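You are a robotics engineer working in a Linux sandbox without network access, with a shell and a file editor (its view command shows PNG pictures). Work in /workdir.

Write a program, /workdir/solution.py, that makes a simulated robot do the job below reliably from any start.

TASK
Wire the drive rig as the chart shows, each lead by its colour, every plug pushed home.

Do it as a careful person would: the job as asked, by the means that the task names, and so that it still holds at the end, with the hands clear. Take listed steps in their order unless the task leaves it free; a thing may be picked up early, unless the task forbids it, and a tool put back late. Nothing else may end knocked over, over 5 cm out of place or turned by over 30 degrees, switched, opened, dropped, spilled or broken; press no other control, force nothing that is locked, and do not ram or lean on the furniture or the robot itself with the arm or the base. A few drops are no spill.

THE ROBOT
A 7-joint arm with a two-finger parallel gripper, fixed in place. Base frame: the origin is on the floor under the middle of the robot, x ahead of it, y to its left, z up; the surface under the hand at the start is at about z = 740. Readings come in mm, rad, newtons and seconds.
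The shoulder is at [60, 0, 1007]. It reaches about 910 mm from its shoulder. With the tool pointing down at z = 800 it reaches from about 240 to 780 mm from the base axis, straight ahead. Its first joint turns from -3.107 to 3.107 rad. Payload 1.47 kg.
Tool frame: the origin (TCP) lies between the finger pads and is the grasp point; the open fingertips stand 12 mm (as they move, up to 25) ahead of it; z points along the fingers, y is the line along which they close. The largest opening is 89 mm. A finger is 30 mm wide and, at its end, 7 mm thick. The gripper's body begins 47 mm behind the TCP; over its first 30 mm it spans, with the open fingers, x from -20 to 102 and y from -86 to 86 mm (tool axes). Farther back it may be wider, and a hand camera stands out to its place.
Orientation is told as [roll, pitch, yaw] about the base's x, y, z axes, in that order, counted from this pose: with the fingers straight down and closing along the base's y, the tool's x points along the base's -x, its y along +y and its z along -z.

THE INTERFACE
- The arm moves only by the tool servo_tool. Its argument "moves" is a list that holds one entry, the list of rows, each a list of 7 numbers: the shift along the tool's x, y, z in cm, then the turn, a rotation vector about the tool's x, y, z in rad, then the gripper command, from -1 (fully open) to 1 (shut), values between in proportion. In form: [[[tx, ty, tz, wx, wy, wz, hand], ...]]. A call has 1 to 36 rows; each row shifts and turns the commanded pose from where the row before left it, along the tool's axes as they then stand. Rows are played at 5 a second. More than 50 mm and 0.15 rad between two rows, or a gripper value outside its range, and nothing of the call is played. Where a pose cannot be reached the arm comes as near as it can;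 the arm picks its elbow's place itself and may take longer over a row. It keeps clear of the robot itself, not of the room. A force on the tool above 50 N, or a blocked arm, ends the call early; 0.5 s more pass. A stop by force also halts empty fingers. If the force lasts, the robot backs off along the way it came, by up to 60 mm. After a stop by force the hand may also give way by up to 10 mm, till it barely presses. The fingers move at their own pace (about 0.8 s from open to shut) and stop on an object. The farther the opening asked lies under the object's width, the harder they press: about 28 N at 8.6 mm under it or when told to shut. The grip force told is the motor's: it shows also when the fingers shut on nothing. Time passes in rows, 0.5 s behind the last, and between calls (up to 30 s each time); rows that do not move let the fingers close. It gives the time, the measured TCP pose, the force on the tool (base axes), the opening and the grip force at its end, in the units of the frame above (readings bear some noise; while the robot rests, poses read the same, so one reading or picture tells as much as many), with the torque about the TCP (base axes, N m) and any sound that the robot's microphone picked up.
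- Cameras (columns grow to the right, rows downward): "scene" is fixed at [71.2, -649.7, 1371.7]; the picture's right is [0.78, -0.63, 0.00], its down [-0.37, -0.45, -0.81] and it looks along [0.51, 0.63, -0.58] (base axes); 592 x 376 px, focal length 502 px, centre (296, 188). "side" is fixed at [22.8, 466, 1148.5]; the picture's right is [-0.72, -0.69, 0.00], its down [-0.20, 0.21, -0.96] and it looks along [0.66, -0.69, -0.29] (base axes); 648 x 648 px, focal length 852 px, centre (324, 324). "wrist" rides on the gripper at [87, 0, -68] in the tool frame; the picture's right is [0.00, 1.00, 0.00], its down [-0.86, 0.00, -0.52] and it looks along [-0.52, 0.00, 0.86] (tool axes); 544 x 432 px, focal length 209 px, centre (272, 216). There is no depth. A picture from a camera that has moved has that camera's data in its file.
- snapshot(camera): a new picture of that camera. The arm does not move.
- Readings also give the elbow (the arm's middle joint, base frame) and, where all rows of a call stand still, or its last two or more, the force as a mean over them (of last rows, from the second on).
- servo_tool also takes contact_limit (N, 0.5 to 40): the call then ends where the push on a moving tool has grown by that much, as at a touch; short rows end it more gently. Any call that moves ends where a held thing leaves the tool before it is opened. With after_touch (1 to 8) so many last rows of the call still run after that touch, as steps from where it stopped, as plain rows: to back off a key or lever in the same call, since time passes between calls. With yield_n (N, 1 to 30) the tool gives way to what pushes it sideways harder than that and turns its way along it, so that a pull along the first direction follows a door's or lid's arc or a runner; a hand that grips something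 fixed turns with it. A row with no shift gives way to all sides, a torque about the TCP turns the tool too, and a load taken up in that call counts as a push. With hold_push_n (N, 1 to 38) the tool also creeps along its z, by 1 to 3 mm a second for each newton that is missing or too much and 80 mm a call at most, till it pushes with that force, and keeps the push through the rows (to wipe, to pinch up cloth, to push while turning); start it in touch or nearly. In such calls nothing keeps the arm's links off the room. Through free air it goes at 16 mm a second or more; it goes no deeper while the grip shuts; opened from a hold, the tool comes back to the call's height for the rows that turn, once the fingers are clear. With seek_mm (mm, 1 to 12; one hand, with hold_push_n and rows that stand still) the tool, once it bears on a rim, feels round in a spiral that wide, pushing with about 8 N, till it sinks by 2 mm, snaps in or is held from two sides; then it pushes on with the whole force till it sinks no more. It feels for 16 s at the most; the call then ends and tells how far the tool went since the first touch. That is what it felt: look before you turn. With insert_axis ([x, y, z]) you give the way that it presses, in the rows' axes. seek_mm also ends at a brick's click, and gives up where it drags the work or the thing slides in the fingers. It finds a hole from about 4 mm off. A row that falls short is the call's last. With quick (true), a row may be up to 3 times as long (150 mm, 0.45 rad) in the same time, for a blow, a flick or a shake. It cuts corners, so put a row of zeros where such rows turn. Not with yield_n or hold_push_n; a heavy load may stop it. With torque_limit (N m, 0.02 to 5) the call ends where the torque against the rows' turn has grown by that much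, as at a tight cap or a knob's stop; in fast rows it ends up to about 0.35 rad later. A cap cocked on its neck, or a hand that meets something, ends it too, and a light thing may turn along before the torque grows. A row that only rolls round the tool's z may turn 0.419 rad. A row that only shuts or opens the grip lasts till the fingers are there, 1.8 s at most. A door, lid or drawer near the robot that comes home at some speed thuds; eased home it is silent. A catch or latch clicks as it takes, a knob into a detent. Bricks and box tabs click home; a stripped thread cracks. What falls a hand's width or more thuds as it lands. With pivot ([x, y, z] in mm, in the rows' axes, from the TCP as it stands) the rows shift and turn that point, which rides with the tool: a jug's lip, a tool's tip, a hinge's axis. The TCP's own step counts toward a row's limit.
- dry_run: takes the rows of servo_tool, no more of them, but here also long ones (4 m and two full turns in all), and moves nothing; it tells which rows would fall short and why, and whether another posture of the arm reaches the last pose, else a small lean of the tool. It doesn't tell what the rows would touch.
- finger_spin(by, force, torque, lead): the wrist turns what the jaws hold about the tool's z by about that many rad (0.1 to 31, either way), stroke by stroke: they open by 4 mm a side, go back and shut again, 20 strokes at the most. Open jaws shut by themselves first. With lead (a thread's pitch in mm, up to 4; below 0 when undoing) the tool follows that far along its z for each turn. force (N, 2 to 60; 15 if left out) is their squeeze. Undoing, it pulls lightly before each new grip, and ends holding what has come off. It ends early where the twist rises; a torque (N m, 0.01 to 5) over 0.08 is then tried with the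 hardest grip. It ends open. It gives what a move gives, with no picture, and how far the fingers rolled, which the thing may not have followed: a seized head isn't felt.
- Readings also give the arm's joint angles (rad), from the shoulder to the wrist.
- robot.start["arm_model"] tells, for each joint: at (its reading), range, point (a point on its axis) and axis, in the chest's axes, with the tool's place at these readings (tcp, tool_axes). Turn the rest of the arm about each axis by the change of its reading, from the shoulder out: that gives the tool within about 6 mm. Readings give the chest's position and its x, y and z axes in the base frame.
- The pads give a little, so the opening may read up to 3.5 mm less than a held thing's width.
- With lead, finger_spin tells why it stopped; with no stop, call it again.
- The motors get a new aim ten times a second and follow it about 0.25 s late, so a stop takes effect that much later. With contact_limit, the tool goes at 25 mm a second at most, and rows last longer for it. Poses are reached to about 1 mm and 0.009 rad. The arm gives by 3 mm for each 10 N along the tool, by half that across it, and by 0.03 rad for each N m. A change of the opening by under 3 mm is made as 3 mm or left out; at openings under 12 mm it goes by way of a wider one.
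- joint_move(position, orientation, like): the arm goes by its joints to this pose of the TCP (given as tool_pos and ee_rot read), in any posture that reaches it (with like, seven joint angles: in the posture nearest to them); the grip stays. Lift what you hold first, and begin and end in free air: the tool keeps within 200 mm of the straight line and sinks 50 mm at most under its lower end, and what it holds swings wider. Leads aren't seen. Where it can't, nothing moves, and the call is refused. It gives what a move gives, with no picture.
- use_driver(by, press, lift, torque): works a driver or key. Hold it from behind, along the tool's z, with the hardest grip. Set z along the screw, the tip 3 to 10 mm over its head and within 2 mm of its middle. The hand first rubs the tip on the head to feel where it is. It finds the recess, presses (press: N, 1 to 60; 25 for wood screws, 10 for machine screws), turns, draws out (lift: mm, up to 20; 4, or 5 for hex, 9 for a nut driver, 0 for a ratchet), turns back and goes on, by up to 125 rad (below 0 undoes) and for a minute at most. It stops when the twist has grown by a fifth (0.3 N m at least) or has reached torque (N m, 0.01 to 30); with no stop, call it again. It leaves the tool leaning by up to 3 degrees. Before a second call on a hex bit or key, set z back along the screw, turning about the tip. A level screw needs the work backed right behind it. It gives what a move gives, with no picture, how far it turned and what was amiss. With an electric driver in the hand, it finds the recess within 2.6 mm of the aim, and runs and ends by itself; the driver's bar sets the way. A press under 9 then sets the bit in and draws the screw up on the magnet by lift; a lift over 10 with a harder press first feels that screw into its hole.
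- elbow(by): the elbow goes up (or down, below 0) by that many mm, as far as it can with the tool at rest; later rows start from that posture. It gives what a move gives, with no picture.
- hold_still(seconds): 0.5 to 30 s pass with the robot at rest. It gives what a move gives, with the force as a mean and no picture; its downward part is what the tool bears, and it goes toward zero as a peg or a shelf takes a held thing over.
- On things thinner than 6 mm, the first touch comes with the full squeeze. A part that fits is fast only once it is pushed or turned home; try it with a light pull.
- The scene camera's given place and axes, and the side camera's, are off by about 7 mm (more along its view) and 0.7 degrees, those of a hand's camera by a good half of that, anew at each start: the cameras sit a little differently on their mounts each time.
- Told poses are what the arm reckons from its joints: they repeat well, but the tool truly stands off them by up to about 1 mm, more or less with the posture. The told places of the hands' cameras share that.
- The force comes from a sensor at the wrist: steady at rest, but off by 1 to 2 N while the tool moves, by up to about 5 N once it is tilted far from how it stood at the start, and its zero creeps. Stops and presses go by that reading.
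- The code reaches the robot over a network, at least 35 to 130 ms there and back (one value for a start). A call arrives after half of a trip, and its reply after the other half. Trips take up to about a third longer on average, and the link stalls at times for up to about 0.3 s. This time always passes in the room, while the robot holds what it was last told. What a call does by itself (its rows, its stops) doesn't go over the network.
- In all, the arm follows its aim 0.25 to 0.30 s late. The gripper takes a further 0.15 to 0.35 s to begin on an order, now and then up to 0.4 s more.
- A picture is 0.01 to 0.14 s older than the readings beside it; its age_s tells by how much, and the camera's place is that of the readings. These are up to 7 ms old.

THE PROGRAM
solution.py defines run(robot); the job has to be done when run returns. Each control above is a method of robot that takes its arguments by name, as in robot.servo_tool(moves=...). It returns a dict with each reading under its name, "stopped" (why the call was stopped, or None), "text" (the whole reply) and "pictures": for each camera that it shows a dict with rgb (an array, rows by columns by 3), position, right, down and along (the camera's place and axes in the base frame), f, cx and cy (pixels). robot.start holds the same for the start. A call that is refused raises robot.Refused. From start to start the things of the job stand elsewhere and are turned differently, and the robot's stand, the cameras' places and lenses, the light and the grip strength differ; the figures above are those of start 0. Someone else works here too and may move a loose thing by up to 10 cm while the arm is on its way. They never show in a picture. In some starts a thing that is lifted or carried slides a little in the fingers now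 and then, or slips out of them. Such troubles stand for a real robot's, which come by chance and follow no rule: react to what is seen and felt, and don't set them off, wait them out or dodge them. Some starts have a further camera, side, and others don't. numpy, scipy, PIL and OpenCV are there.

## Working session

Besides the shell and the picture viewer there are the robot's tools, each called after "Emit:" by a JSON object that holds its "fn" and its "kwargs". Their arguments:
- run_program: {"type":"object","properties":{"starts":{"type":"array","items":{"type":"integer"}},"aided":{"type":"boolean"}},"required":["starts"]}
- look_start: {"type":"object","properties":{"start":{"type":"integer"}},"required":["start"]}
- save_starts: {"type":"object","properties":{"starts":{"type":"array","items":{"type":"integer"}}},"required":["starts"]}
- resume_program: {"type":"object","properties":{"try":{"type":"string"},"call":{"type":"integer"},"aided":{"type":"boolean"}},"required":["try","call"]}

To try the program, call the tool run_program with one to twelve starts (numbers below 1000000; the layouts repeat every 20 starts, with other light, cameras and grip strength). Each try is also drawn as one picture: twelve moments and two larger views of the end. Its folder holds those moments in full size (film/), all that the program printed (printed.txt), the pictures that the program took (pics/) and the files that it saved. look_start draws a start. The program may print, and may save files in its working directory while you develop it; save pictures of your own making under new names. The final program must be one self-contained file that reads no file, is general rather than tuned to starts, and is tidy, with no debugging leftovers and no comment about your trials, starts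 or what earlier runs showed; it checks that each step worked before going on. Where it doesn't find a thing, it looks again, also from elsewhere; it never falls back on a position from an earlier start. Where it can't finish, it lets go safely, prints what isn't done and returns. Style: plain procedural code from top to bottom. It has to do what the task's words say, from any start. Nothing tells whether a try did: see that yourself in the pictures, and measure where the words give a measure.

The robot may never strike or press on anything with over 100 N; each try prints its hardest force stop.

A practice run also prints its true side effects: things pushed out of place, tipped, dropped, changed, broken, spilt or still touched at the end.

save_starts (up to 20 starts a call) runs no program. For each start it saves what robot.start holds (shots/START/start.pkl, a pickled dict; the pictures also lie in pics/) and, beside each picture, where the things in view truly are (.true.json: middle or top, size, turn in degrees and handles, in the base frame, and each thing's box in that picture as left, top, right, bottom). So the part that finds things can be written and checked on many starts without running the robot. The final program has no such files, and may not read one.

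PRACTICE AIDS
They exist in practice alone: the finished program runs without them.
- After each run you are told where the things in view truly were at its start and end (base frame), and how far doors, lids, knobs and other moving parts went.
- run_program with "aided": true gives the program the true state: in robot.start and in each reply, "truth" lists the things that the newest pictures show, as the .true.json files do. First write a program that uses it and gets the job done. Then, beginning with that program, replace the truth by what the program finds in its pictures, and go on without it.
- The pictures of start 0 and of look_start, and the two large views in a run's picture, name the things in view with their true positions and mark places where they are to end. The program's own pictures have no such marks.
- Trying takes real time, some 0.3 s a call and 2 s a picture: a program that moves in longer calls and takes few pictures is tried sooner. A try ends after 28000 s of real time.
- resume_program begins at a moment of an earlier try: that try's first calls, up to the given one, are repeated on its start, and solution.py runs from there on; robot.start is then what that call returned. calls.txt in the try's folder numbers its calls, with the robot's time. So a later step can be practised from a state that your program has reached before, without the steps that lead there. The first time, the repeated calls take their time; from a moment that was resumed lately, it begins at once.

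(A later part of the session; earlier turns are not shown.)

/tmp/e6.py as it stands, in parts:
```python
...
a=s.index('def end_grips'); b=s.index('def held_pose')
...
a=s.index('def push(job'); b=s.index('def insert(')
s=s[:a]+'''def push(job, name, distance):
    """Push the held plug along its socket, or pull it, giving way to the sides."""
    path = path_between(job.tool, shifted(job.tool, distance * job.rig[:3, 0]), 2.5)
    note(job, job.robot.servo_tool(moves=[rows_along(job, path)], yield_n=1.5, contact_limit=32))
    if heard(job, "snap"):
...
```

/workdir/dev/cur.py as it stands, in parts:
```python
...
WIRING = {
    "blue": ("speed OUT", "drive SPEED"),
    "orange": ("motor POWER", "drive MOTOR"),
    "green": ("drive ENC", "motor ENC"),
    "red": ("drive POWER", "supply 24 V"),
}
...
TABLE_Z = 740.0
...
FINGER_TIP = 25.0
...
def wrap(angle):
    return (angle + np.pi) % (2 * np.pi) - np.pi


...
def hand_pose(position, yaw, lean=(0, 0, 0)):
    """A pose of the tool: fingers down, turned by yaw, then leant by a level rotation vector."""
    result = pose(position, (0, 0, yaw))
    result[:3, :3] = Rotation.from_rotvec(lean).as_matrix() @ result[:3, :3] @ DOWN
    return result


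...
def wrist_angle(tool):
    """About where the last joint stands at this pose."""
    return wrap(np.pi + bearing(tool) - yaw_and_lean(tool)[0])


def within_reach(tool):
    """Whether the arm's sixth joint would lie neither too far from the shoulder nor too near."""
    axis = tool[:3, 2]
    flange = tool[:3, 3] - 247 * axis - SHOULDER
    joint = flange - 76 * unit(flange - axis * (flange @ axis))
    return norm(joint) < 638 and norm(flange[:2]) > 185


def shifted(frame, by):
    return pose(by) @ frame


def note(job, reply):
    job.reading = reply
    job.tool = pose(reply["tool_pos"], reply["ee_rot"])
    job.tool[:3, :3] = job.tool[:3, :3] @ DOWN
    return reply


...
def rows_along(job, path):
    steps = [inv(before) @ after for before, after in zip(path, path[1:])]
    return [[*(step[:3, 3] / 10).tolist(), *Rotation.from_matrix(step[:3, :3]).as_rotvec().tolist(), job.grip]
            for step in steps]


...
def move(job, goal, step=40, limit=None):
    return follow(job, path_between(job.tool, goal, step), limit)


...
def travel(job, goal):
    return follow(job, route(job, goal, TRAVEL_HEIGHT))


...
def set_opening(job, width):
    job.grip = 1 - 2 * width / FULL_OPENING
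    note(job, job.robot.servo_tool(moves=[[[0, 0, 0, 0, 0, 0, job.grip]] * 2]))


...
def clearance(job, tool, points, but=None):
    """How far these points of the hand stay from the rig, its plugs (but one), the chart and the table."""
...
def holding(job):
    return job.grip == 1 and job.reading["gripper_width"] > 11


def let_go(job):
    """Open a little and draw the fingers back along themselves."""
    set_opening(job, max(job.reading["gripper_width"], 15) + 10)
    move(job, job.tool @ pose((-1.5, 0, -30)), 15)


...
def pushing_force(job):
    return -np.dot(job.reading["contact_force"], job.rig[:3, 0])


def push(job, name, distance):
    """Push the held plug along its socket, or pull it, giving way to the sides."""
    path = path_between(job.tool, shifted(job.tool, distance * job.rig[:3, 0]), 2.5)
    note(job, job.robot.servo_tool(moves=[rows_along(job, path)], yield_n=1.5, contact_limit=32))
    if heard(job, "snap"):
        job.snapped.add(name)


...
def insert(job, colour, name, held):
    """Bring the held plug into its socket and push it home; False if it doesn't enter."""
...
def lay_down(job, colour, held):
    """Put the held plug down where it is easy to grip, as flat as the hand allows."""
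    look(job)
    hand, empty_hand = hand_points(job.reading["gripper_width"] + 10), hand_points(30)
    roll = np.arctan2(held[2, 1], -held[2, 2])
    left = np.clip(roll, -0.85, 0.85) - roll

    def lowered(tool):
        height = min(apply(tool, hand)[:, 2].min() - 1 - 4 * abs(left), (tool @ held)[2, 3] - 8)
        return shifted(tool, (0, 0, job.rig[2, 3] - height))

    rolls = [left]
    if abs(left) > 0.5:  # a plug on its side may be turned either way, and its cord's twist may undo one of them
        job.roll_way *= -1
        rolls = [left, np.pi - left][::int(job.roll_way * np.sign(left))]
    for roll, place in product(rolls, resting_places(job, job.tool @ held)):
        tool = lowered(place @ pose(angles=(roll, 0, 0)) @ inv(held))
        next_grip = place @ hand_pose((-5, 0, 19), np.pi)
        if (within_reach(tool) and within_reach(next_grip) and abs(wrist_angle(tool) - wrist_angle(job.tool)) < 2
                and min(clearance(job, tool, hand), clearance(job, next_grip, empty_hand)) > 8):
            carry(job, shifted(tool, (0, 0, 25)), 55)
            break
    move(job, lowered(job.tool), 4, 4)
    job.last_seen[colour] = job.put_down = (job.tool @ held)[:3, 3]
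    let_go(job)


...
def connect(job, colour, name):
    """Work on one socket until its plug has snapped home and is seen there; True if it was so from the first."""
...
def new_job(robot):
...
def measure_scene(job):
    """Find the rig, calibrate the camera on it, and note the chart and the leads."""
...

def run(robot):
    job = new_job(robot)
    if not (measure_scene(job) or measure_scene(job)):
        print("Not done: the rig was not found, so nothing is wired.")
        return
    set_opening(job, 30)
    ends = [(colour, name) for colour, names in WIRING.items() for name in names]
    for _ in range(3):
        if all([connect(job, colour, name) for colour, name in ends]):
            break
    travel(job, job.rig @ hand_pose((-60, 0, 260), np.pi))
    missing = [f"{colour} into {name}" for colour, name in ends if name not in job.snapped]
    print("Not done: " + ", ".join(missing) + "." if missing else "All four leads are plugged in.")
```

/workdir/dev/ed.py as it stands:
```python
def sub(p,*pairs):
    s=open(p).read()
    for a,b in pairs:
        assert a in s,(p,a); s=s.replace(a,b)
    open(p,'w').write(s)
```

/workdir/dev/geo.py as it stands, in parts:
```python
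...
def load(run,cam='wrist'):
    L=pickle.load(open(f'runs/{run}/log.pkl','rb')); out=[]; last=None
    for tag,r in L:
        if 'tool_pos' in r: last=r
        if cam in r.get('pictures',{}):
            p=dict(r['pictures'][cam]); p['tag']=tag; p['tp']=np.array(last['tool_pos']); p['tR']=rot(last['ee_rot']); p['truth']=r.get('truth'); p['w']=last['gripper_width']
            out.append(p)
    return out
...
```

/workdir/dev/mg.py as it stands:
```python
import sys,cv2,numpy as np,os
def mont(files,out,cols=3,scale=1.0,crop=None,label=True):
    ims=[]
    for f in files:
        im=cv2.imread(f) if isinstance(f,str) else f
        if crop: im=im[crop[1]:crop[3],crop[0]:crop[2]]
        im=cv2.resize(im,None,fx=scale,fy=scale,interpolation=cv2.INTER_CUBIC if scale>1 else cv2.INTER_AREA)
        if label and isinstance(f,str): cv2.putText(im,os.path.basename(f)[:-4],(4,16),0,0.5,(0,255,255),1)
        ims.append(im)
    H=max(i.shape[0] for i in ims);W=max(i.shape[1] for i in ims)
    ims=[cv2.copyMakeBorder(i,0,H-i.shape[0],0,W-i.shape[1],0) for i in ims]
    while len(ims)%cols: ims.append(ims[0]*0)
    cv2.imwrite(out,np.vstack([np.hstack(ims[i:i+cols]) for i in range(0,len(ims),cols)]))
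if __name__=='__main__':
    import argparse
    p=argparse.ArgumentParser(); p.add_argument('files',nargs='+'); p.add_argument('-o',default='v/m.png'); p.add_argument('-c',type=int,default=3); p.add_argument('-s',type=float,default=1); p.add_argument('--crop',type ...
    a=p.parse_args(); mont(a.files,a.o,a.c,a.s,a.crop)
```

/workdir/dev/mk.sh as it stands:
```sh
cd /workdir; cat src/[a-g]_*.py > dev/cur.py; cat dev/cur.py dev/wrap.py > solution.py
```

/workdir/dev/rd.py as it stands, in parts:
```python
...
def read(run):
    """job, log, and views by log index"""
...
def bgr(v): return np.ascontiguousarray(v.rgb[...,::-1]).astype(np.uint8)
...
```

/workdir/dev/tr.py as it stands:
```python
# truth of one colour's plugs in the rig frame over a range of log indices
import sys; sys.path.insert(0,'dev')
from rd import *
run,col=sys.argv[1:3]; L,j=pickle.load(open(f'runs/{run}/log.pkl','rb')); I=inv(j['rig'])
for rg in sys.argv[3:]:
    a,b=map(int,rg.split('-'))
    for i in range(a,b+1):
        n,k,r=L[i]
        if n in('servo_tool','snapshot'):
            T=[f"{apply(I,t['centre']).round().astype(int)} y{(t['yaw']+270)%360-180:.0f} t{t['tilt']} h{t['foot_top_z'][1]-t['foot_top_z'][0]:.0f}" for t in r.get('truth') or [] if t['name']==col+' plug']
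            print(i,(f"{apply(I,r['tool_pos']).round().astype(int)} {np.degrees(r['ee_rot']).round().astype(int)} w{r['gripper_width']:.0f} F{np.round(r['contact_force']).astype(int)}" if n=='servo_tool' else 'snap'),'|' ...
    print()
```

```bash
cd /workdir && cat > /tmp/e.py <<'E'
import sys; sys.path.insert(0,'dev')
from ed import sub
sub('src/g_job.py',
('''        if (within_reach(tool) and within_reach(next_grip) and abs(wrist_angle(tool) - wrist_angle(job.tool)) < 2
                and min(clearance(job, tool, hand), clearance(job, next_grip, empty_hand)) > 8):''',
'''        if (within_reach(tool) and within_reach(next_grip) and abs(wrist_angle(tool) - wrist_angle(job.tool)) < 2
                and clearance(job, shifted(tool, (0, 0, 5)), hand) > 8 and clearance(job, next_grip, empty_hand) > 8):'''),
('''    note(job, job.robot.servo_tool(moves=[rows_along(job, path)], yield_n=1.5, contact_limit=32))''',
'''    limit = float(np.clip(38 - pushing_force(job), 8, 32))
    note(job, job.robot.servo_tool(moves=[rows_along(job, path)], yield_n=1.5, contact_limit=limit))'''),
('''def run(robot):
    job = new_job(robot)
    if not (measure_scene(job) or measure_scene(job)):
        print("Not done: the rig was not found, so nothing is wired.")
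        return
    set_opening(job, 30)
    ends = [(colour, name) for colour, names in WIRING.items() for name in names]
    for _ in range(3):
        if all([connect(job, colour, name) for colour, name in ends]):
            break
    travel(job, job.rig @ hand_pose((-60, 0, 260), np.pi))
    missing''',
'''def wire_rig(job, ends):
    """Connect every end, and go over them all again until a round finds nothing to mend."""
    if not (measure_scene(job) or measure_scene(job)):
        print("The rig was not found.")
        return
    set_opening(job, 30)
    for _ in range(3):
        if all([connect(job, colour, name) for colour, name in ends]):
            break
    travel(job, job.rig @ hand_pose((-60, 0, 260), np.pi))


def give_up(job):
    """Set down whatever is held and lift the hand clear."""
    if holding(job):
        move(job, shifted(job.tool, (0, 0, TABLE_Z + FINGER_TIP - job.tool[2, 3])), 5, 4)
        let_go(job)
    move(job, shifted(job.tool, (0, 0, 80)), 10, 10)


def run(robot):
    job = new_job(robot)
    ends = [(colour, name) for colour, names in WIRING.items() for name in names]
    try:
        wire_rig(job, ends)
    except robot.Refused as refusal:
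        print("The robot refused a call:", refusal)
        give_up(job)
    missing'''))
sub('dev/wrap.py',('> 1300','> 1800'))
E
python3 /tmp/e.py && sh dev/mk.sh && python3 -c "import ast;ast.parse(open('solution.py').read())" && python3 -m pyflakes dev/cur.py 2>&1 | head; awk 'length>120' dev/cur.py | wc -l
```

```text
python3.13: No module named pyflakes
5
```

Emit:
{"fn": "run_program", "kwargs": {"starts": [15,19,27,36,20,21,23,24,26,28,29,30], "aided": true}}

```text
start 15: the program ran to its end; ended at 876 s after 392 calls; force stops 0; side effects: none; picture: runs/015_start15/film.png
truly, at the start (base frame, mm): blue rig lead middle [371.0, 135.0, 743.0]; blue plug middle [354.0, 11.0, 747.0], turned -177.0 degrees; blue plug middle [402.0, 14.0, 747.0], turned -177.0 degrees; red rig lead middle [584.0, 142.0, 743.0]; red plug middle [558.0, 21.0, 747.0], turned 179.0 degrees; red plug middle [606.0, 20.0, 747.0], turned 179.0 degrees; green rig lead middle [601.0, -194.0, 743.0]; green plug middle [562.0, -75.0, 747.0], turned 8.0 degrees; green plug middle [609.0, -69.0, 747.0], turned 7.0 degrees; orange rig lead middle [370.0, -226.0, 743.0]; orange plug middle [375.0, -101.0, 747.0], turned -13.0 degrees; orange plug middle [421.0, -112.0, 747.0], turned -13.0 degrees
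truly, at the end (base frame, mm): blue rig lead middle [394.0, 173.0, 760.0]; blue plug middle [448.0, 17.0, 782.0], turned -90.0 degrees; blue plug middle [448.0, 285.0, 782.0], turned -90.0 degrees; red rig lead middle [363.0, 162.0, 773.0]; red plug middle [447.0, 59.0, 782.0], turned -90.0 degrees; red plug middle [446.0, 146.0, 783.0], turned -90.0 degrees; green rig lead middle [381.0, -180.0, 770.0]; green plug middle [448.0, -67.0, 782.0], turned -90.0 degrees; green plug middle [448.0, -206.0, 782.0], turned -90.0 degrees; orange rig lead middle [336.0, -191.0, 761.0]; orange plug middle [448.0, -109.0, 782.0], turned -90.0 degrees; orange plug middle [448.0, -254.0, 782.0], turned -91.0 degrees
All four leads are plugged in.
cpu 173 calls 393 pics 92

start 19: the program ran to its end; ended at 1800 s after 799 calls; force stops 0; side effects: none; picture: runs/015_start19/film.png
truly, at the start (base frame, mm): blue rig lead middle [449.0, -77.0, 743.0]; blue plug middle [403.0, -194.0, 747.0], turned 170.0 degrees; blue plug middle [450.0, -202.0, 747.0], turned 169.0 degrees; red rig lead middle [645.0, -48.0, 743.0]; red plug middle [648.0, -175.0, 747.0], turned -155.0 degrees; red plug middle [691.0, -155.0, 747.0], turned -155.0 degrees; green rig lead middle [672.0, -366.0, 743.0]; green plug middle [628.0, -248.0, 747.0], turned 9.0 degrees; green plug middle [675.0, -240.0, 747.0], turned 9.0 degrees; orange rig lead middle [407.0, -444.0, 743.0]; orange plug middle [414.0, -319.0, 747.0], turned -14.0 degrees; orange plug middle [461.0, -330.0, 747.0], turned -14.0 degrees
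truly, at the end (base frame, mm): blue rig lead middle [416.0, -32.0, 755.0]; blue plug middle [410.0, -158.0, 747.0], turned 85.0 degrees; blue plug middle [498.0, 85.0, 782.0], turned -90.0 degrees; red rig lead middle [392.0, -56.0, 769.0]; red plug middle [475.0, -107.0, 750.0], turned 27.0 degrees; red plug middle [496.0, -54.0, 782.0], turned 85.0 degrees; green rig lead middle [436.0, -382.0, 776.0]; green plug middle [498.0, -267.0, 782.0], turned -90.0 degrees; green plug middle [498.0, -406.0, 782.0], turned -90.0 degrees; orange rig lead middle [382.0, -389.0, 758.0]; orange plug middle [498.0, -309.0, 782.0], turned -90.0 degrees; orange plug middle [498.0, -454.0, 782.0], turned -89.0 degrees
[first:first + 36]], **options))
              ~~~~~~~~~~~~~~~~~~~~^^^^^^^^^^^^^^^^^^^^^^^^^^^^^^^^^^^^^^^^^^^
  File "solution.py", line 1171, in g
    if _LOG and _CLOCK() > 1800: raise RuntimeError('time cap')
                                 ^^^^^^^^^^^^^^^^^^^^^^^^^^^^^^
RuntimeError: time cap

cpu 452 calls 800 pics 186

start 27: the program ran to its end; ended at 711 s after 321 calls; force stops 0; side effects: none; picture: runs/015_start27/film.png
truly, at the start (base frame, mm): blue rig lead middle [282.0, -95.0, 743.0]; blue plug middle [291.0, -220.0, 747.0], turned -164.0 degrees; blue plug middle [337.0, -207.0, 747.0], turned -164.0 degrees; red rig lead middle [585.0, -37.0, 743.0]; red plug middle [544.0, -154.0, 747.0], turned 172.0 degrees; red plug middle [592.0, -161.0, 747.0], turned 172.0 degrees; green rig lead middle [588.0, -404.0, 743.0]; green plug middle [524.0, -296.0, 747.0], turned 20.0 degrees; green plug middle [569.0, -280.0, 747.0], turned 20.0 degrees; orange rig lead middle [366.0, -461.0, 743.0]; orange plug middle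 [331.0, -341.0, 747.0], turned 5.0 degrees; orange plug middle [378.0, -336.0, 747.0], turned 5.0 degrees
truly, at the end (base frame, mm): blue rig lead middle [302.0, -38.0, 760.0]; blue plug middle [398.0, -183.0, 782.0], turned -90.0 degrees; blue plug middle [398.0, 85.0, 782.0], turned -90.0 degrees; red rig lead middle [373.0, -29.0, 771.0]; red plug middle [396.0, -140.0, 782.0], turned -93.0 degrees; red plug middle [397.0, -54.0, 782.0], turned -90.0 degrees; green rig lead middle [331.0, -377.0, 776.0]; green plug middle [398.0, -267.0, 782.0], turned -90.0 degrees; green plug middle [398.0, -406.0, 782.0], turned -90.0 degrees; orange rig lead middle [282.0, -388.0, 758.0]; orange plug middle [398.0, -309.0, 782.0], turned -90.0 degrees; orange plug middle [398.0, -454.0, 782.0], turned -91.0 degrees
All four leads are plugged in.
cpu 148 calls 322 pics 81

start 36: the program ran to its end; ended at 728 s after 320 calls; force stops 0; side effects: none; picture: runs/015_start36/film.png
truly, at the start (base frame, mm): blue rig lead middle [334.0, 58.0, 743.0]; blue plug middle [284.0, -50.0, 747.0], turned 155.0 degrees; blue plug middle [328.0, -70.0, 747.0], turned 155.0 degrees; red rig lead middle [534.0, 103.0, 743.0]; red plug middle [518.0, -23.0, 747.0], turned -164.0 degrees; red plug middle [564.0, -10.0, 747.0], turned -164.0 degrees; green rig lead middle [599.0, -279.0, 743.0]; green plug middle [564.0, -159.0, 747.0], turned 5.0 degrees; green plug middle [612.0, -154.0, 747.0], turned 5.0 degrees; orange rig lead middle [264.0, -278.0, 743.0]; orange plug middle [267.0, -153.0, 747.0], turned -12.0 degrees; orange plug middle [313.0, -163.0, 747.0], turned -12.0 degrees; wiring chart middle [783.0, -54.0, 873.0], turned -80.0 degrees
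truly, at the end (base frame, mm): blue rig lead middle [345.0, 67.0, 765.0]; blue plug middle [398.0, -83.0, 782.0], turned -90.0 degrees; blue plug middle [398.0, 185.0, 782.0], turned -90.0 degrees; red rig lead middle [372.0, 69.0, 769.0]; red plug middle [396.0, -40.0, 782.0], turned -93.0 degrees; red plug middle [397.0, 46.0, 782.0], turned -91.0 degrees; green rig lead middle [334.0, -283.0, 772.0]; green plug middle [398.0, -167.0, 782.0], turned -90.0 degrees; green plug middle [397.0, -306.0, 782.0], turned -92.0 degrees; orange rig lead middle [304.0, -305.0, 759.0]; orange plug middle [398.0, -209.0, 782.0], turned -90.0 degrees; orange plug middle [398.0, -354.0, 782.0], turned -90.0 degrees
All four leads are plugged in.
cpu 128 calls 321 pics 78

start 20: the program ran to its end; ended at 781 s after 351 calls; force stops 0; side effects: none; picture: runs/015_start20/film.png
truly, at the start (base frame, mm): blue rig lead middle [461.0, 9.0, 743.0]; blue plug middle [466.0, -117.0, 747.0], turned -167.0 degrees; blue plug middle [512.0, -106.0, 747.0], turned -167.0 degrees; red rig lead middle [733.0, 15.0, 743.0]; red plug middle [678.0, -95.0, 747.0], turned 165.0 degrees; red plug middle [724.0, -108.0, 747.0], turned 165.0 degrees; green rig lead middle [710.0, -355.0, 743.0]; green plug middle [728.0, -227.0, 747.0], turned -34.0 degrees; green plug middle [768.0, -254.0, 747.0], turned -34.0 degrees; orange rig lead middle [504.0, -376.0, 743.0]; orange plug middle [460.0, -266.0, 747.0], turned 23.0 degrees; orange plug middle [505.0, -247.0, 747.0], turned 23.0 degrees
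truly, at the end (base frame, mm): blue rig lead middle [489.0, 18.0, 764.0]; blue plug middle [548.0, -133.0, 782.0], turned -91.0 degrees; blue plug middle [548.0, 135.0, 782.0], turned -90.0 degrees; red rig lead middle [434.0, -25.0, 760.0]; red plug middle [547.0, -91.0, 782.0], turned -90.0 degrees; red plug middle [546.0, -4.0, 783.0], turned -90.0 degrees; green rig lead middle [480.0, -335.0, 770.0]; green plug middle [548.0, -217.0, 782.0], turned -90.0 degrees; green plug middle [548.0, -356.0, 782.0], turned -91.0 degrees; orange rig lead middle [500.0, -367.0, 762.0]; orange plug middle [548.0, -259.0, 782.0], turned -90.0 degrees; orange plug middle [548.0, -404.0, 782.0], turned -90.0 degrees
All four leads are plugged in.
cpu 148 calls 352 pics 87

start 21: the program ran to its end; ended at 647 s after 289 calls; force stops 0; side effects: none; picture: runs/015_start21/film.png
truly, at the start (base frame, mm): blue rig lead middle [338.0, 99.0, 743.0]; blue plug middle [335.0, -26.0, 747.0], turned -170.0 degrees; blue plug middle [382.0, -18.0, 747.0], turned -170.0 degrees; red rig lead middle [615.0, 165.0, 743.0]; red plug middle [591.0, 43.0, 747.0], turned 180.0 degrees; red plug middle [639.0, 43.0, 747.0], turned 180.0 degrees; green rig lead middle [627.0, -185.0, 743.0]; green plug middle [589.0, -65.0, 747.0], turned 7.0 degrees; green plug middle [637.0, -59.0, 747.0], turned 7.0 degrees; orange rig lead middle [301.0, -266.0, 743.0]; orange plug middle [324.0, -143.0, 747.0], turned -22.0 degrees; orange plug middle [368.0, -161.0, 747.0], turned -22.0 degrees
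truly, at the end (base frame, mm): blue rig lead middle [353.0, 61.0, 770.0]; blue plug middle [448.0, -83.0, 782.0], turned 89.0 degrees; blue plug middle [448.0, 185.0, 782.0], turned -90.0 degrees; red rig lead middle [412.0, 60.0, 768.0]; red plug middle [447.0, -40.0, 782.0], turned -92.0 degrees; red plug middle [446.0, 46.0, 783.0], turned -90.0 degrees; green rig lead middle [436.0, -259.0, 782.0]; green plug middle [448.0, -167.0, 782.0], turned -90.0 degrees; green plug middle [448.0, -306.0, 782.0], turned -90.0 degrees; orange rig lead middle [331.0, -285.0, 757.0]; orange plug middle [448.0, -209.0, 782.0], turned -90.0 degrees; orange plug middle [448.0, -354.0, 782.0], turned -90.0 degrees
All four leads are plugged in.
cpu 119 calls 290 pics 70

start 23: the program ran to its end; ended at 727 s after 320 calls; force stops 0; side effects: none; picture: runs/015_start23/film.png
truly, at the start (base frame, mm): blue rig lead middle [439.0, 153.0, 743.0]; blue plug middle [376.0, 45.0, 747.0], turned 161.0 degrees; blue plug middle [422.0, 29.0, 747.0], turned 161.0 degrees; red rig lead middle [719.0, 172.0, 743.0]; red plug middle [649.0, 70.0, 747.0], turned 157.0 degrees; red plug middle [693.0, 51.0, 747.0], turned 157.0 degrees; green rig lead middle [679.0, -250.0, 743.0]; green plug middle [661.0, -122.0, 747.0], turned -14.0 degrees; green plug middle [708.0, -134.0, 747.0], turned -14.0 degrees; orange rig lead middle [453.0, -191.0, 743.0]; orange plug middle [386.0, -94.0, 747.0], turned 37.0 degrees; orange plug middle [424.0, -66.0, 747.0], turned 37.0 degrees
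truly, at the end (base frame, mm): blue rig lead middle [445.0, 170.0, 764.0]; blue plug middle [498.0, 17.0, 782.0], turned -90.0 degrees; blue plug middle [498.0, 285.0, 782.0], turned -90.0 degrees; red rig lead middle [475.0, 170.0, 771.0]; red plug middle [496.0, 60.0, 782.0], turned -92.0 degrees; red plug middle [497.0, 146.0, 782.0], turned -91.0 degrees; green rig lead middle [385.0, -158.0, 759.0]; green plug middle [498.0, -67.0, 782.0], turned -90.0 degrees; green plug middle [498.0, -206.0, 782.0], turned -90.0 degrees; orange rig lead middle [448.0, -214.0, 763.0]; orange plug middle [498.0, -109.0, 782.0], turned -90.0 degrees; orange plug middle [498.0, -254.0, 782.0], turned -90.0 degrees; wiring chart middle [853.0, -13.0, 873.0], turned -94.0 degrees
All four leads are plugged in.
cpu 103 calls 321 pics 70

start 24: the program ran to its end; ended at 694 s after 317 calls; force stops 0; side effects: none; picture: runs/015_start24/film.png
truly, at the start (base frame, mm): blue rig lead middle [452.0, 50.0, 743.0]; blue plug middle [415.0, -70.0, 747.0], turned 174.0 degrees; blue plug middle [463.0, -74.0, 747.0], turned 174.0 degrees; red rig lead middle [633.0, 120.0, 743.0]; red plug middle [619.0, -3.0, 747.0], turned -175.0 degrees; red plug middle [667.0, 1.0, 747.0], turned -175.0 degrees; green rig lead middle [740.0, -241.0, 743.0]; green plug middle [682.0, -138.0, 747.0], turned 31.0 degrees; green plug middle [723.0, -113.0, 747.0], turned 31.0 degrees; orange rig lead middle [400.0, -338.0, 743.0]; orange plug middle [390.0, -213.0, 747.0], turned -6.0 degrees; orange plug middle [437.0, -218.0, 747.0], turned -6.0 degrees
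truly, at the end (base frame, mm): blue rig lead middle [434.0, 23.0, 765.0]; blue plug middle [498.0, -133.0, 782.0], turned 90.0 degrees; blue plug middle [498.0, 135.0, 782.0], turned -90.0 degrees; red rig lead middle [472.0, 19.0, 770.0]; red plug middle [496.0, -91.0, 782.0], turned -92.0 degrees; red plug middle [496.0, -4.0, 782.0], turned -91.0 degrees; green rig lead middle [463.0, -314.0, 766.0]; green plug middle [498.0, -217.0, 782.0], turned -91.0 degrees; green plug middle [498.0, -356.0, 782.0], turned -91.0 degrees; orange rig lead middle [426.0, -368.0, 759.0]; orange plug middle [498.0, -260.0, 782.0], turned -89.0 degrees; orange plug middle [498.0, -404.0, 782.0], turned -91.0 degrees
All four leads are plugged in.
cpu 130 calls 318 pics 78

start 26: the program ran to its end; ended at 721 s after 312 calls; force stops 0; side effects: none; picture: runs/015_start26/film.png
truly, at the start (base frame, mm): blue rig lead middle [373.0, 111.0, 743.0]; blue plug middle [323.0, 6.0, 747.0], turned 151.0 degrees; blue plug middle [365.0, -17.0, 747.0], turned 151.0 degrees; red rig lead middle [564.0, 72.0, 743.0]; red plug middle [555.0, -55.0, 747.0], turned -160.0 degrees; red plug middle [600.0, -39.0, 747.0], turned -160.0 degrees; green rig lead middle [542.0, -295.0, 743.0]; green plug middle [526.0, -168.0, 747.0], turned -26.0 degrees; green plug middle [569.0, -189.0, 747.0], turned -26.0 degrees; orange rig lead middle [346.0, -378.0, 743.0]; orange plug middle [319.0, -256.0, 747.0], turned 1.0 degrees; orange plug middle [367.0, -254.0, 747.0], turned 1.0 degrees
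truly, at the end (base frame, mm): blue rig lead middle [339.0, 64.0, 765.0]; blue plug middle [399.0, -83.0, 782.0], turned -90.0 degrees; blue plug middle [398.0, 185.0, 782.0], turned -90.0 degrees; red rig lead middle [372.0, 70.0, 771.0]; red plug middle [396.0, -41.0, 782.0], turned -92.0 degrees; red plug middle [396.0, 45.0, 782.0], turned -88.0 degrees; green rig lead middle [291.0, -269.0, 762.0]; green plug middle [398.0, -167.0, 782.0], turned -90.0 degrees; green plug middle [398.0, -306.0, 782.0], turned -90.0 degrees; orange rig lead middle [281.0, -287.0, 758.0]; orange plug middle [398.0, -209.0, 782.0], turned -90.0 degrees; orange plug middle [398.0, -354.0, 782.0], turned -91.0 degrees
All four leads are plugged in.
cpu 137 calls 313 pics 77

start 28: the program ran to its end; ended at 790 s after 351 calls; force stops 0; side effects: none; picture: runs/015_start28/film.png
truly, at the start (base frame, mm): blue rig lead middle [362.0, 32.0, 743.0]; blue plug middle [399.0, -88.0, 747.0], turned -152.0 degrees; blue plug middle [441.0, -66.0, 747.0], turned -152.0 degrees; red rig lead middle [628.0, 197.0, 743.0]; red plug middle [604.0, 73.0, 747.0], turned -168.0 degrees; red plug middle [651.0, 83.0, 747.0], turned -168.0 degrees; green rig lead middle [629.0, -152.0, 743.0]; green plug middle [642.0, -27.0, 747.0], turned -16.0 degrees; green plug middle [688.0, -40.0, 747.0], turned -17.0 degrees; orange rig lead middle [466.0, -308.0, 743.0]; orange plug middle [429.0, -197.0, 747.0], turned 20.0 degrees; orange plug middle [474.0, -180.0, 747.0], turned 20.0 degrees
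truly, at the end (base frame, mm): blue rig lead middle [397.0, 101.0, 762.0]; blue plug middle [498.0, -33.0, 782.0], turned -90.0 degrees; blue plug middle [498.0, 235.0, 782.0], turned -89.0 degrees; red rig lead middle [383.0, 58.0, 774.0]; red plug middle [497.0, 96.0, 782.0], turned 91.0 degrees; red plug middle [497.0, 9.0, 782.0], turned -91.0 degrees; green rig lead middle [475.0, -212.0, 768.0]; green plug middle [498.0, -117.0, 782.0], turned -91.0 degrees; green plug middle [498.0, -256.0, 782.0], turned -90.0 degrees; orange rig lead middle [439.0, -272.0, 765.0]; orange plug middle [497.0, -160.0, 782.0], turned -89.0 degrees; orange plug middle [498.0, -304.0, 782.0], turned -91.0 degrees
All four leads are plugged in.
cpu 143 calls 352 pics 80

start 29: the program ran to its end; ended at 1188 s after 520 calls; force stops 0; side effects: none; picture: runs/015_start29/film.png
truly, at the start (base frame, mm): blue rig lead middle [283.0, 219.0, 743.0]; blue plug middle [239.0, 101.0, 747.0], turned 170.0 degrees; blue plug middle [286.0, 93.0, 747.0], turned 170.0 degrees; red rig lead middle [528.0, 199.0, 743.0]; red plug middle [500.0, 78.0, 747.0], turned 178.0 degrees; red plug middle [548.0, 77.0, 747.0], turned 178.0 degrees; green rig lead middle [596.0, -172.0, 743.0]; green plug middle [509.0, -82.0, 747.0], turned 33.0 degrees; green plug middle [550.0, -56.0, 747.0], turned 33.0 degrees; orange rig lead middle [231.0, -144.0, 743.0]; orange plug middle [263.0, -23.0, 747.0], turned -26.0 degrees; orange plug middle [306.0, -44.0, 747.0], turned -26.0 degrees
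truly, at the end (base frame, mm): blue rig lead middle [287.0, 169.0, 766.0]; blue plug middle [348.0, 17.0, 782.0], turned -91.0 degrees; blue plug middle [349.0, 285.0, 782.0], turned -90.0 degrees; red rig lead middle [323.0, 170.0, 771.0]; red plug middle [346.0, 59.0, 782.0], turned -92.0 degrees; red plug middle [346.0, 146.0, 783.0], turned -91.0 degrees; green rig lead middle [255.0, -184.0, 775.0]; green plug middle [348.0, -67.0, 782.0], turned -90.0 degrees; green plug middle [348.0, -206.0, 782.0], turned -90.0 degrees; orange rig lead middle [233.0, -195.0, 758.0]; orange plug middle [348.0, -109.0, 782.0], turned -90.0 degrees; orange plug middle [348.0, -254.0, 782.0], turned -90.0 degrees
All four leads are plugged in.
cpu 235 calls 521 pics 122

start 30: the program ran to its end; ended at 686 s after 323 calls; force stops 0; side effects: none; picture: runs/015_start30/film.png
truly, at the start (base frame, mm): blue rig lead middle [321.0, 129.0, 738.0]; blue plug middle [374.0, 16.0, 747.0], turned -143.0 degrees; blue plug middle [413.0, 45.0, 747.0], turned -143.0 degrees; red rig lead middle [691.0, 211.0, 743.0]; red plug middle [640.0, 99.0, 747.0], turned 167.0 degrees; red plug middle [687.0, 88.0, 747.0], turned 167.0 degrees; green rig lead middle [675.0, -200.0, 743.0]; green plug middle [661.0, -72.0, 747.0], turned -16.0 degrees; green plug middle [707.0, -85.0, 747.0], turned -16.0 degrees; orange rig lead middle [398.0, -196.0, 743.0]; orange plug middle [405.0, -71.0, 747.0], turned -14.0 degrees; orange plug middle [452.0, -83.0, 747.0], turned -14.0 degrees
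truly, at the end (base frame, mm): blue rig lead middle [397.0, 101.0, 762.0]; blue plug middle [498.0, -33.0, 782.0], turned -89.0 degrees; blue plug middle [498.0, 235.0, 782.0], turned -90.0 degrees; red rig lead middle [463.0, 110.0, 768.0]; red plug middle [496.0, 10.0, 782.0], turned -92.0 degrees; red plug middle [497.0, 96.0, 783.0], turned -90.0 degrees; green rig lead middle [464.0, -218.0, 765.0]; green plug middle [498.0, -117.0, 782.0], turned -90.0 degrees; green plug middle [498.0, -256.0, 782.0], turned -90.0 degrees; orange rig lead middle [419.0, -258.0, 759.0]; orange plug middle [498.0, -159.0, 782.0], turned -90.0 degrees; orange plug middle [498.0, -304.0, 782.0], turned -91.0 degrees
All four leads are plugged in.
cpu 111 calls 324 pics 73
```

```bash
cd /workdir; python3 dev/br.py 015_start19 015_start29
```

```text
== 015_start19 rig [ 509. -226.]
[33] t50 blue (1 fits) at [-59  24   7] rpy [  -1    2 -101] m1.6 g6/26 g5/26 pick w16.0 held1.1 seek speed OUT:in gap5.8 <snap> PRESS gap0.7 JM
[97] t141 blue (1 fits) at [-120   44    7] rpy [ 90   1 -98] m1.6 g6/24 g6/24 pick w14.0 laid[-127   13   55]
[129] t181 blue (1 fits) at [-84  18   7] rpy [ 90   1 -73] m1.6 g9/24 g9/24 pick w14.0 laid[-104  124   54]
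[161] t221 blue (1 fits) at [-91  73   7] rpy [ 90   1 -14] m1.7 g12/50 g12/50 pick w39.5 laid[-95 164  55]
[193] t265 blue (1 fits) at [-127   72    7] rpy [ 90   0 -39] m1.6 g15/24 g15/24 pick w14.0 laid[-115  135   54]
[225] t304 blue (1 fits) at [-107   81    7] rpy [ 90   1 -20] m1.7 g18/50 g18/50 pick w39.5 laid[-89 156  54]
[257] t352 blue (1 fits) at [-106  107    7] rpy [90 -1 -9] m1.7 g18/50 g18/50 pick w39.5 laid[-116   52   56]
[289] t398 blue (1 fits) at [-105  104    7] rpy [ 90   0 -15] m1.7 g18/50 g18/50 pick w39.5 laid[-88 134  56]
[321] t446 blue (1 fits) at [-93 100   7] rpy [90 -2 -8] m1.7 g18/51 g18/50 pick w39.5 laid[-109   59   55]
[353] t498 blue (1 fits) at [-98  84   7] rpy [ 90   1 -22] m1.7 g18/50 g18/50 pick w39.5 laid[-126   46   55]
[385] t545 blue (1 fits) at [-102   97    7] rpy [ 90   1 -18] m1.7 g18/50 g18/50 pick w39.5 laid[-128   60   56]
[417] t591 blue (1 fits) at [-109  104    7] rpy [ 90   1 -22] m1.7 g18/24 g18/24 pick w14.0 laid[-127   39   55]
[449] t630 blue (1 fits) at [-91  70   7] rpy [ 90   1 -24] m1.7 g18/50 g18/50 pick w39.5 laid[-86 146  55]
[482] t674 orange (1 fits) at [ -49 -107    7] rpy [ 0  2 76] m1.7 g5/31 g5/31 pick w20.8 held1.6 <snap> motor POWER:in gap-0.1
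[527] t729 orange (1 fits) at [-96 -97   7] rpy [-1  0 80] m1.7 g0/30 g0/30 pick w20.0 held1.6 seek <snap> drive MOTOR:in gap0.8
[573] t791 green (1 fits) at [119 -25   7] rpy [-1  0 99] m1.6 g6/52 g6/52 pick w40.8 laid[148 -45  68]
[605] t844 green (1 fits) at [131 -31   8] rpy [ 2  3 62] m1.6 g2/26 g3/26 pick w15.5 held1.3 drive ENC:in gap1.9 <snap> PRESS gap-0.9
[665] t928 green (1 fits) at [160 -13  10] rpy [-3 12 69] m1.5 g1/25 g1/25 pick w15.2 held1.3 <snap> motor ENC:in gap-0.6
[713] t1002 red (1 fits) at [138  51   7] rpy [  0   2 -62] m1.5 g1/25 g2/26 pick w15.2 held1.4 seek <snap> drive POWER:in gap0.6
[758] t1068 red (1 fits) at [167  62  10] rpy [-24   3 -38] m1.6 g3/26 g3/26 pick w14.0 held1.4 seek <snap> supply 24 V:in gap1.0 gap0.4
[807] t1133 blue (1 fits) at [-98 104   7] rpy [ 90   0 -12] m1.4 g6/24 g6/24 pick w15.2 <pop> CARRYFAIL[829] laid[-108   67   59]
[843] t1195 blue (1 fits) at [-103   59   11] rpy [100 -13 -35] m1.5 g10/52 g10/52 pick w41.5 laid[-107  -30   51]
[875] t1243 blue (1 fits) at [-80  30   8] rpy [ 92  -2 -18] m1.5 g12/24 g12/24 pick w14.0 laid[-126  120   53]
[907] t1292 blue (1 fits) at [-93  69   7] rpy [90  1 17] m1.7 g15/24 g15/24 pick w14.0 laid[-128    4   55]
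[939] t1334 blue (1 fits) at [-91  35   7] rpy [ 90   1 -13] m1.7 g18/50 g18/50 pick w39.5 laid[-108   -5   55]
[971] t1390 blue (1 fits) at [-90  24   7] rpy [ 90   0 -25] m1.7 g18/50 g18/50 pick w39.5 laid[-121  -10   57]
[1003] t1443 blue (1 fits) at [-91  49   7] rpy [ 90   0 -10] m1.5 g18/24 g18/24 pick w14.0 laid[-120  135   54]
[1035] t1491 blue (1 fits) at [-95  76   8] rpy [90  1 12] m1.6 g18/24 g18/24 pick w14.0 laid[-131   13   55]
[1067] t1534 blue (1 fits) at [-92  47   7] rpy [ 90   0 -12] m1.7 g18/50 g18/50 pick w39.5 laid[-113  118   56] JM
[1101] t1591 blue (1 fits) at [-106   54    7] rpy [90 -1  6] m1.7 g18/50 g18/50 pick w39.5 laid[-114    8   56]
[1133] t1641 blue (1 fits) at [-111   44    8] rpy [91  5 -9] m1.5 g18/24 g18/50 pick w39.5 laid[-109    1   55]
[1165] t1692 blue (1 fits) at [-98  35   7] rpy [ 90   0 -11] m1.5 g18/50 g18/50 pick w39.5 laid[-109   94   54] gap-0.8 PRESS gap-0.2 gap-0.3 PRESS gap0.4 gap-0.8 PRESS gap-1.0 gap-0.6
end 1800.5
== 015_start29 rig [360. -25.]
[35] t63 blue (1 fits) at [-73 122   8] rpy [  -3    2 -101] m1.6 g1/26 g1/25 pick w15.2 held1.2 <snap> speed OUT:in gap0.2
[90] t143 blue (3 fits) at [-120  129    7] rpy [  -1   -2 -101] m1.5 g1/25 g1/25 pick w15.2 held1.3 seek <snap> drive SPEED:in gap-0.8
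[137] t201 orange (1 fits) at [-54 -19   8] rpy [-2  3 65] m1.7 g5/31 g5/31 pick w20.8 held1.5 seek motor POWER:in gap5.7 <snap> PRESS gap0.0
[201] t301 orange (1 fits) at [-94   2   8] rpy [ 0  2 83] m1.7 g0/30 g0/30 pick w20.1 held1.6 seek <snap> drive MOTOR:in gap-0.4
[247] t362 green (1 fits) at [150 -59   9] rpy [  4   2 124] m1.5 g1/25 g1/25 pick w15.2 held1.3 seek drive ENC:in gap1.9 <snap> PRESS gap-0.7
[312] t457 green (1 fits) at [160 -16  11] rpy [101   9  44] m1.5 g6/24 g6/24 pick w13.9 laid[163 -87  56] JM
[346] t505 green (1 fits) at [160 -44  12] rpy [-71  12  34] m1.5 g10/51 g10/52 pick w41.6 laid[160 -26  59]
[377] t564 green (1 fits) at [161 -43  12] rpy [110  10  33] m1.5 g12/24 g12/24 pick w13.9 laid[151 -57  56]
[409] t608 green (1 fits) at [161 -99   8] rpy [90 -1  7] m1.6 g14/24 g15/24 pick w13.9 laid[ 155 -104   54]
[441] t653 green (1 fits) at [138 -63  11] rpy [102   7  34] m1.6 g18/25 g18/24 pick w13.9 laid[156 -59  55]
[473] t696 green (1 fits) at [ 169 -101    8] rpy [90 -1  4] m1.6 g17/24 g17/24 pick w13.9 laid[ 197 -178   54] JM
[507] t752 green (1 fits) at [ 213 -137   16] rpy [110  20  -7] m1.6 g21/24 g21/24 pick w13.9 laid[160 -48  55]
[539] t806 green (1 fits) at [169 -90   8] rpy [90 -1  8] m1.5 g18/50 g18/50 pick w39.9 laid[ 183 -118   55]
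[571] t855 green (1 fits) at [166 -86   8] rpy [91  0 11] m1.6 g18/50 g18/24 pick w13.9 laid[157 -19  54]
[603] t904 green (1 fits) at [167 -64   9] rpy [91  9 21] m1.5 g18/24 g18/24 pick w13.9 laid[157 -54  54]
[635] t946 green (1 fits) at [154  -8  13] rpy [123  11  41] m1.4 g18/28 g18/28 pick w15.8 held1.3 <snap> motor ENC:in gap-0.0
[684] t1017 red (1 fits) at [140 104   7] rpy [  0   1 -93] m1.5 g2/26 g1/25 pick w14.9 held1.4 seek <snap> drive POWER:in gap-0.6
[729] t1088 red (1 fits) at [164 139   9] rpy [  2   6 -62] m1.5 g0/25 g0/25 pick w15.2 held1.4 seek supply 24 V:FAIL[757] held1.4 seek <snap> supply 24 V:in gap-0.5 gap0.2 gap0.5 gap-0.3 gap0.2 gap-0.4 gap-0.0 gap-0.4 gap-0.6
end 1187.8
```

```bash
cd /workdir && python3 dev/tr.py 015_start19 blue 108-120 140-153 172-185 204-217 | cut -c1-110; python3 - <<'E'
import pickle
L,j=pickle.load(open('/workdir/runs/015_start19/log.pkl','rb'))
print([t for t in L[116][2]['truth'] if 'blue' in t['name']])
E
```

```text
108 [-119   49   46] [ 0 -1 82] w25 F[0 0 0] | [-120   43    7] y-101 t90 h15 ; [-11 311  41] y0 t90 h14 
109 [-119   48   27] [ 0 -1 82] w25 F[0 0 0] | [-120   43    7] y-101 t90 h15 ; [-11 311  41] y0 t90 h14 
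110 [-119   48   27] [ 0 -1 82] w14 F[0 0 1] | [-121   43    7] y-99 t90 h15 ; [-11 311  41] y0 t90 h14 
112 [-119   47   47] [ 0 -1 82] w14 F[ 0  0 -1] | [-120   42   27] y-99 t90 h15 ; [-11 311  41] y0 t90 h14 
113 snap | [-120   42   27] y-99 t90 h15 ; [-11 311  41] y0 t90 h14 
114 [-105   15   59] [-49   0 100] w14 F[ 1 -3  0] | [-89  12  46] y99 t90 h21 ; [-11 311  41] y0 t90 h14 
116 [-104   16   35] [-49   0 100] w14 F[ 1 -3  1] | [-88  13  21] y99 t90 h21 ; [-11 311  41] y0 t90 h14 
117 [-105   15   35] [-49   0 100] w25 F[ 1 -3  1] | [-83  17   7] y-165 t89 h16 ; [-11 311  41] y0 t90 h14 
118 [-127   13   55] [-49   0 100] w25 F[ 1 -3  1] | [-83  17   7] y-165 t89 h16 ; [-11 311  41] y0 t90 h14 

140 [-85  23  47] [  0  -2 107] w25 F[0 0 0] | [-83  17   7] y-165 t89 h16 ; [-11 311  41] y0 t90 h14 
141 [-85  22  26] [  0  -2 107] w25 F[0 0 0] | [-83  17   7] y-165 t89 h16 ; [-11 311  41] y0 t90 h14 
142 [-85  22  26] [  0  -2 107] w14 F[0 0 0] | [-83  17   7] y-66 t90 h15 ; [-11 311  41] y0 t90 h14 
144 [-84  22  46] [  0  -2 107] w14 F[0 0 0] | [-83  16  27] y-62 t90 h15 ; [-11 311  41] y0 t90 h14 
145 snap | [-83  16  27] y-62 t90 h15 ; [-11 311  41] y0 t90 h14 
146 [-94 104  59] [  49    0 -155] w14 F[1 0 2] | [-81  93  47] y27 t91 h21 ; [-11 311  41] y0 t90 h14 
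148 [-94 104  34] [  49    0 -156] w14 F[0 0 2] | [-82  93  22] y27 t91 h21 ; [-11 311  41] y0 t90 h14 
149 [-94 104  34] [  49    0 -156] w25 F[0 0 2] | [-89  73   6] y155 t90 h15 ; [-11 311  41] y0 t90 h14 
150 [-104  124   54] [  49    0 -155] w25 F[1 0 2] | [-89  73   6] y155 t90 h15 ; [-11 311  41] y0 t90 h14 
153 [-104  130  201] [   0    0 -180] w25 F[0 0 0] | [-89  73   6] y155 t90 h15 ; [-11 311  41] y0 t90 h14 

172 [-78  83  46] [ 0  0 58] w50 F[0 0 0] | [-89  73   6] y155 t90 h15 ; [-11 311  41] y0 t90 h14 
173 [-77  83  25] [ 0  0 58] w50 F[0 0 0] | [-89  73   6] y155 t90 h15 ; [-11 311  41] y0 t90 h14 
174 [-77  83  25] [ 0  0 57] w40 F[0 0 0] | [-89  73   7] y148 t90 h15 ; [-11 311  41] y0 t90 h14 
176 [-78  82  45] [ 0  0 57] w40 F[0 0 0] | [-89  73  26] y142 t90 h16 ; [-11 311  41] y0 t90 h14 
177 snap | [-89  73  26] y142 t90 h16 ; [-11 311  41] y0 t90 h14 
178 [-88 142  63] [-21  46  81] w40 F[0 0 2] | [-89 119  60] y19 t91 h21 ; [-11 311  41] y0 t90 h14 
180 [-88 142  37] [-21  45  81] w40 F[0 0 2] | [-89 119  34] y19 t91 h21 ; [-11 311  41] y0 t90 h14 
181 [-88 142  37] [-21  45  81] w49 F[0 0 2] | [-126   71    6] y106 t90 h15 ; [-11 311  41] y0 t90 h14 
182 [-95 164  55] [-21  45  81] w49 F[0 0 2] | [-126   71    6] y106 t90 h15 ; [-11 311  41] y0 t90 h14 
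185 [-105  130  200] [  0   0 180] w49 F[0 0 0] | [-126   71    6] y106 t90 h15 ; [-11 311  41] y0 t90 h14 

204 [-131   74   47] [  0   0 141] w24 F[0 0 0] | [-126   71    6] y106 t90 h15 ; [-11 311  41] y0 t90 h14 
205 [-132   75   26] [  0   0 140] w24 F[0 0 0] | [-126   71    6] y106 t90 h15 ; [-11 311  41] y0 t90 h14 
206 [-131   75   26] [  0   0 140] w14 F[0 0 0] | [-126   71    7] y122 t90 h15 ; [-11 311  41] y0 t90 h14 
208 [-132   75   46] [  0   0 140] w14 F[0 0 0] | [-126   71   27] y127 t90 h15 ; [-11 311  41] y0 t90 h14 
209 snap | [-126   71   27] y122 t90 h15 ; [-11 311  41] y0 t90 h14 
210 [-106  114   60] [  49    0 -164] w14 F[0 0 1] | [-96 102  47] y16 t90 h21 ; [-11 311  41] y0 t90 h14 
212 [-107  114   34] [  49    0 -164] w14 F[0 0 2] | [-96 102  21] y16 t90 h20 ; [-11 311  41] y0 t90 h14 
213 [-107  114   34] [  49    0 -164] w25 F[0 0 2] | [-105   80    6] y136 t90 h15 ; [-11 311  41] y0 t90 h14 
214 [-115  135   54] [  49    0 -164] w25 F[0 0 2] | [-105   80    6] y136 t90 h15 ; [-11 311  41] y0 t90 h14 
217 [-105  130  200] [   0    0 -180] w25 F[0 0 0] | [-105   80    6] y136 t90 h15 ; [-11 311  41] y0 t90 h14 

[{'name': 'blue rig lead', 'centre': [450.0, -19.0, 761.0], 'corners': [[476.0, 85.0, 782.0], [435.0, 94.0, 765.0], [417.0, -190.0, 762.0], [417.0, -190.0, 762.0]], 'top_z': 782.0}, {'name': 'blue plug', 'centre': [421.0, -212.0, 762.0], 'size': [15.0, 14.0, 49.0], 'yaw': 9.0, 'tilt': 90, 'foot_top_z': [752.0, 773.0]}, {'name': 'blue plug', 'centre': [499.0, 85.0, 782.0], 'size': [15.0, 14.0, 49.0], 'yaw': -90.0, 'tilt': 90, 'foot_top_z': [775.0, 789.0]}]
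```

```bash
cd /workdir && python3 dev/tr.py 015_start19 blue 44-66 | cut -c1-120; python3 - <<'E'
import sys; sys.path.insert(0,'dev')
from rd import *
job,L,V=read('015_start19')
ks=[k for k in V if 85<k<260 and abs(V[k].tool[2,3]-940)<5]
print(ks)
ims=[bgr(V[k])[:330] for k in ks[:6]]
cv2.imwrite('v/a.png',np.vstack([np.hstack(ims[:3]),np.hstack(ims[3:6])]))
E
```

```text
44 [-67  22  50] [-11 -11  82] w26 F[ 0 -1  0] | [-106   31    6] y-100 t90 h14 ; [-59  23   6] y-101 t90 h14 
45 [-64  25  32] [-11 -11  82] w26 F[ 0 -1  0] | [-106   31    6] y-100 t90 h14 ; [-59  23   6] y-101 t90 h14 
46 [-64  25  32] [-11 -11  82] w16 F[ 1 -1  1] | [-106   31    6] y-100 t90 h14 ; [-60  23   6] y-99 t90 h14 
48 [-68  21  51] [-11 -11  82] w16 F[ 0 -1  0] | [-106   31    6] y-100 t90 h14 ; [-64  20  25] y-100 t90 h15 
49 [-51 306  92] [ -10  -10 -178] w16 F[0 0 0] | [-120   41    6] y175 t90 h15 ; [-50 310  66] y1 t91 h15 
51 snap | [-120   41    6] y175 t90 h15 ; [-50 310  66] y1 t91 h15 
53 [-39 308  68] [  -7   -9 -178] w16 F[0 0 0] | [-120   41    6] y-133 t90 h15 ; [-37 311  41] y1 t92 h16 
54 [-30 306  67] [  -8  -10 -178] w16 F[0 0 0] | [-120   42    6] y-124 t90 h15 ; [-29 311  41] y1 t92 h16 
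55 [-23 307  67] [  -8  -10 -178] w16 F[ 0 -1  0] | [-120   42    7] y-99 t90 h15 ; [-21 311  41] y1 t91 h15 
56 [-17 306  68] [  -7  -12 -177] w16 F[-1 -1  0] | [-120   42    6] y-124 t90 h15 ; [-16 310  42] y2 t89 h15 
57 [-16 307  68] [  -7  -14 -177] w16 F[-24   0   4] | [-120   42    6] y-125 t90 h15 ; [-16 310  42] y2 t87 h16 
58 [-16 307  68] [  -7  -14 -178] w16 F[-34  -1   8] | [-120   42    6] y-124 t90 h15 ; [-16 310  42] y2 t87 h16 
59 [-16 307  68] [  -7  -14 -177] w16 F[-16   0   3] | [-120   42    6] y-124 t90 h15 ; [-16 310  42] y2 t87 h16 
60 [-16 307  68] [  -7  -14 -177] w16 F[-8  0  0] | [-120   42    6] y-124 t90 h15 ; [-16 310  42] y2 t88 h16 
61 [-16 307  68] [  -7  -13 -177] w16 F[-3  1 -3] | [-120   42    6] y-124 t90 h15 ; [-16 310  42] y2 t88 h16 
64 [-16 307  70] [  -8  -13 -177] w25 F[-3  2  0] | [-119   42    7] y-98 t90 h16 ; [-16 310  42] y2 t88 h15 
65 [ -9 302 100] [  -8  -13 -177] w25 F[0 0 0] | [-119   42    7] y-98 t90 h16 ; [-16 310  42] y2 t88 h15 

[90, 122, 154, 186, 218, 250]
```

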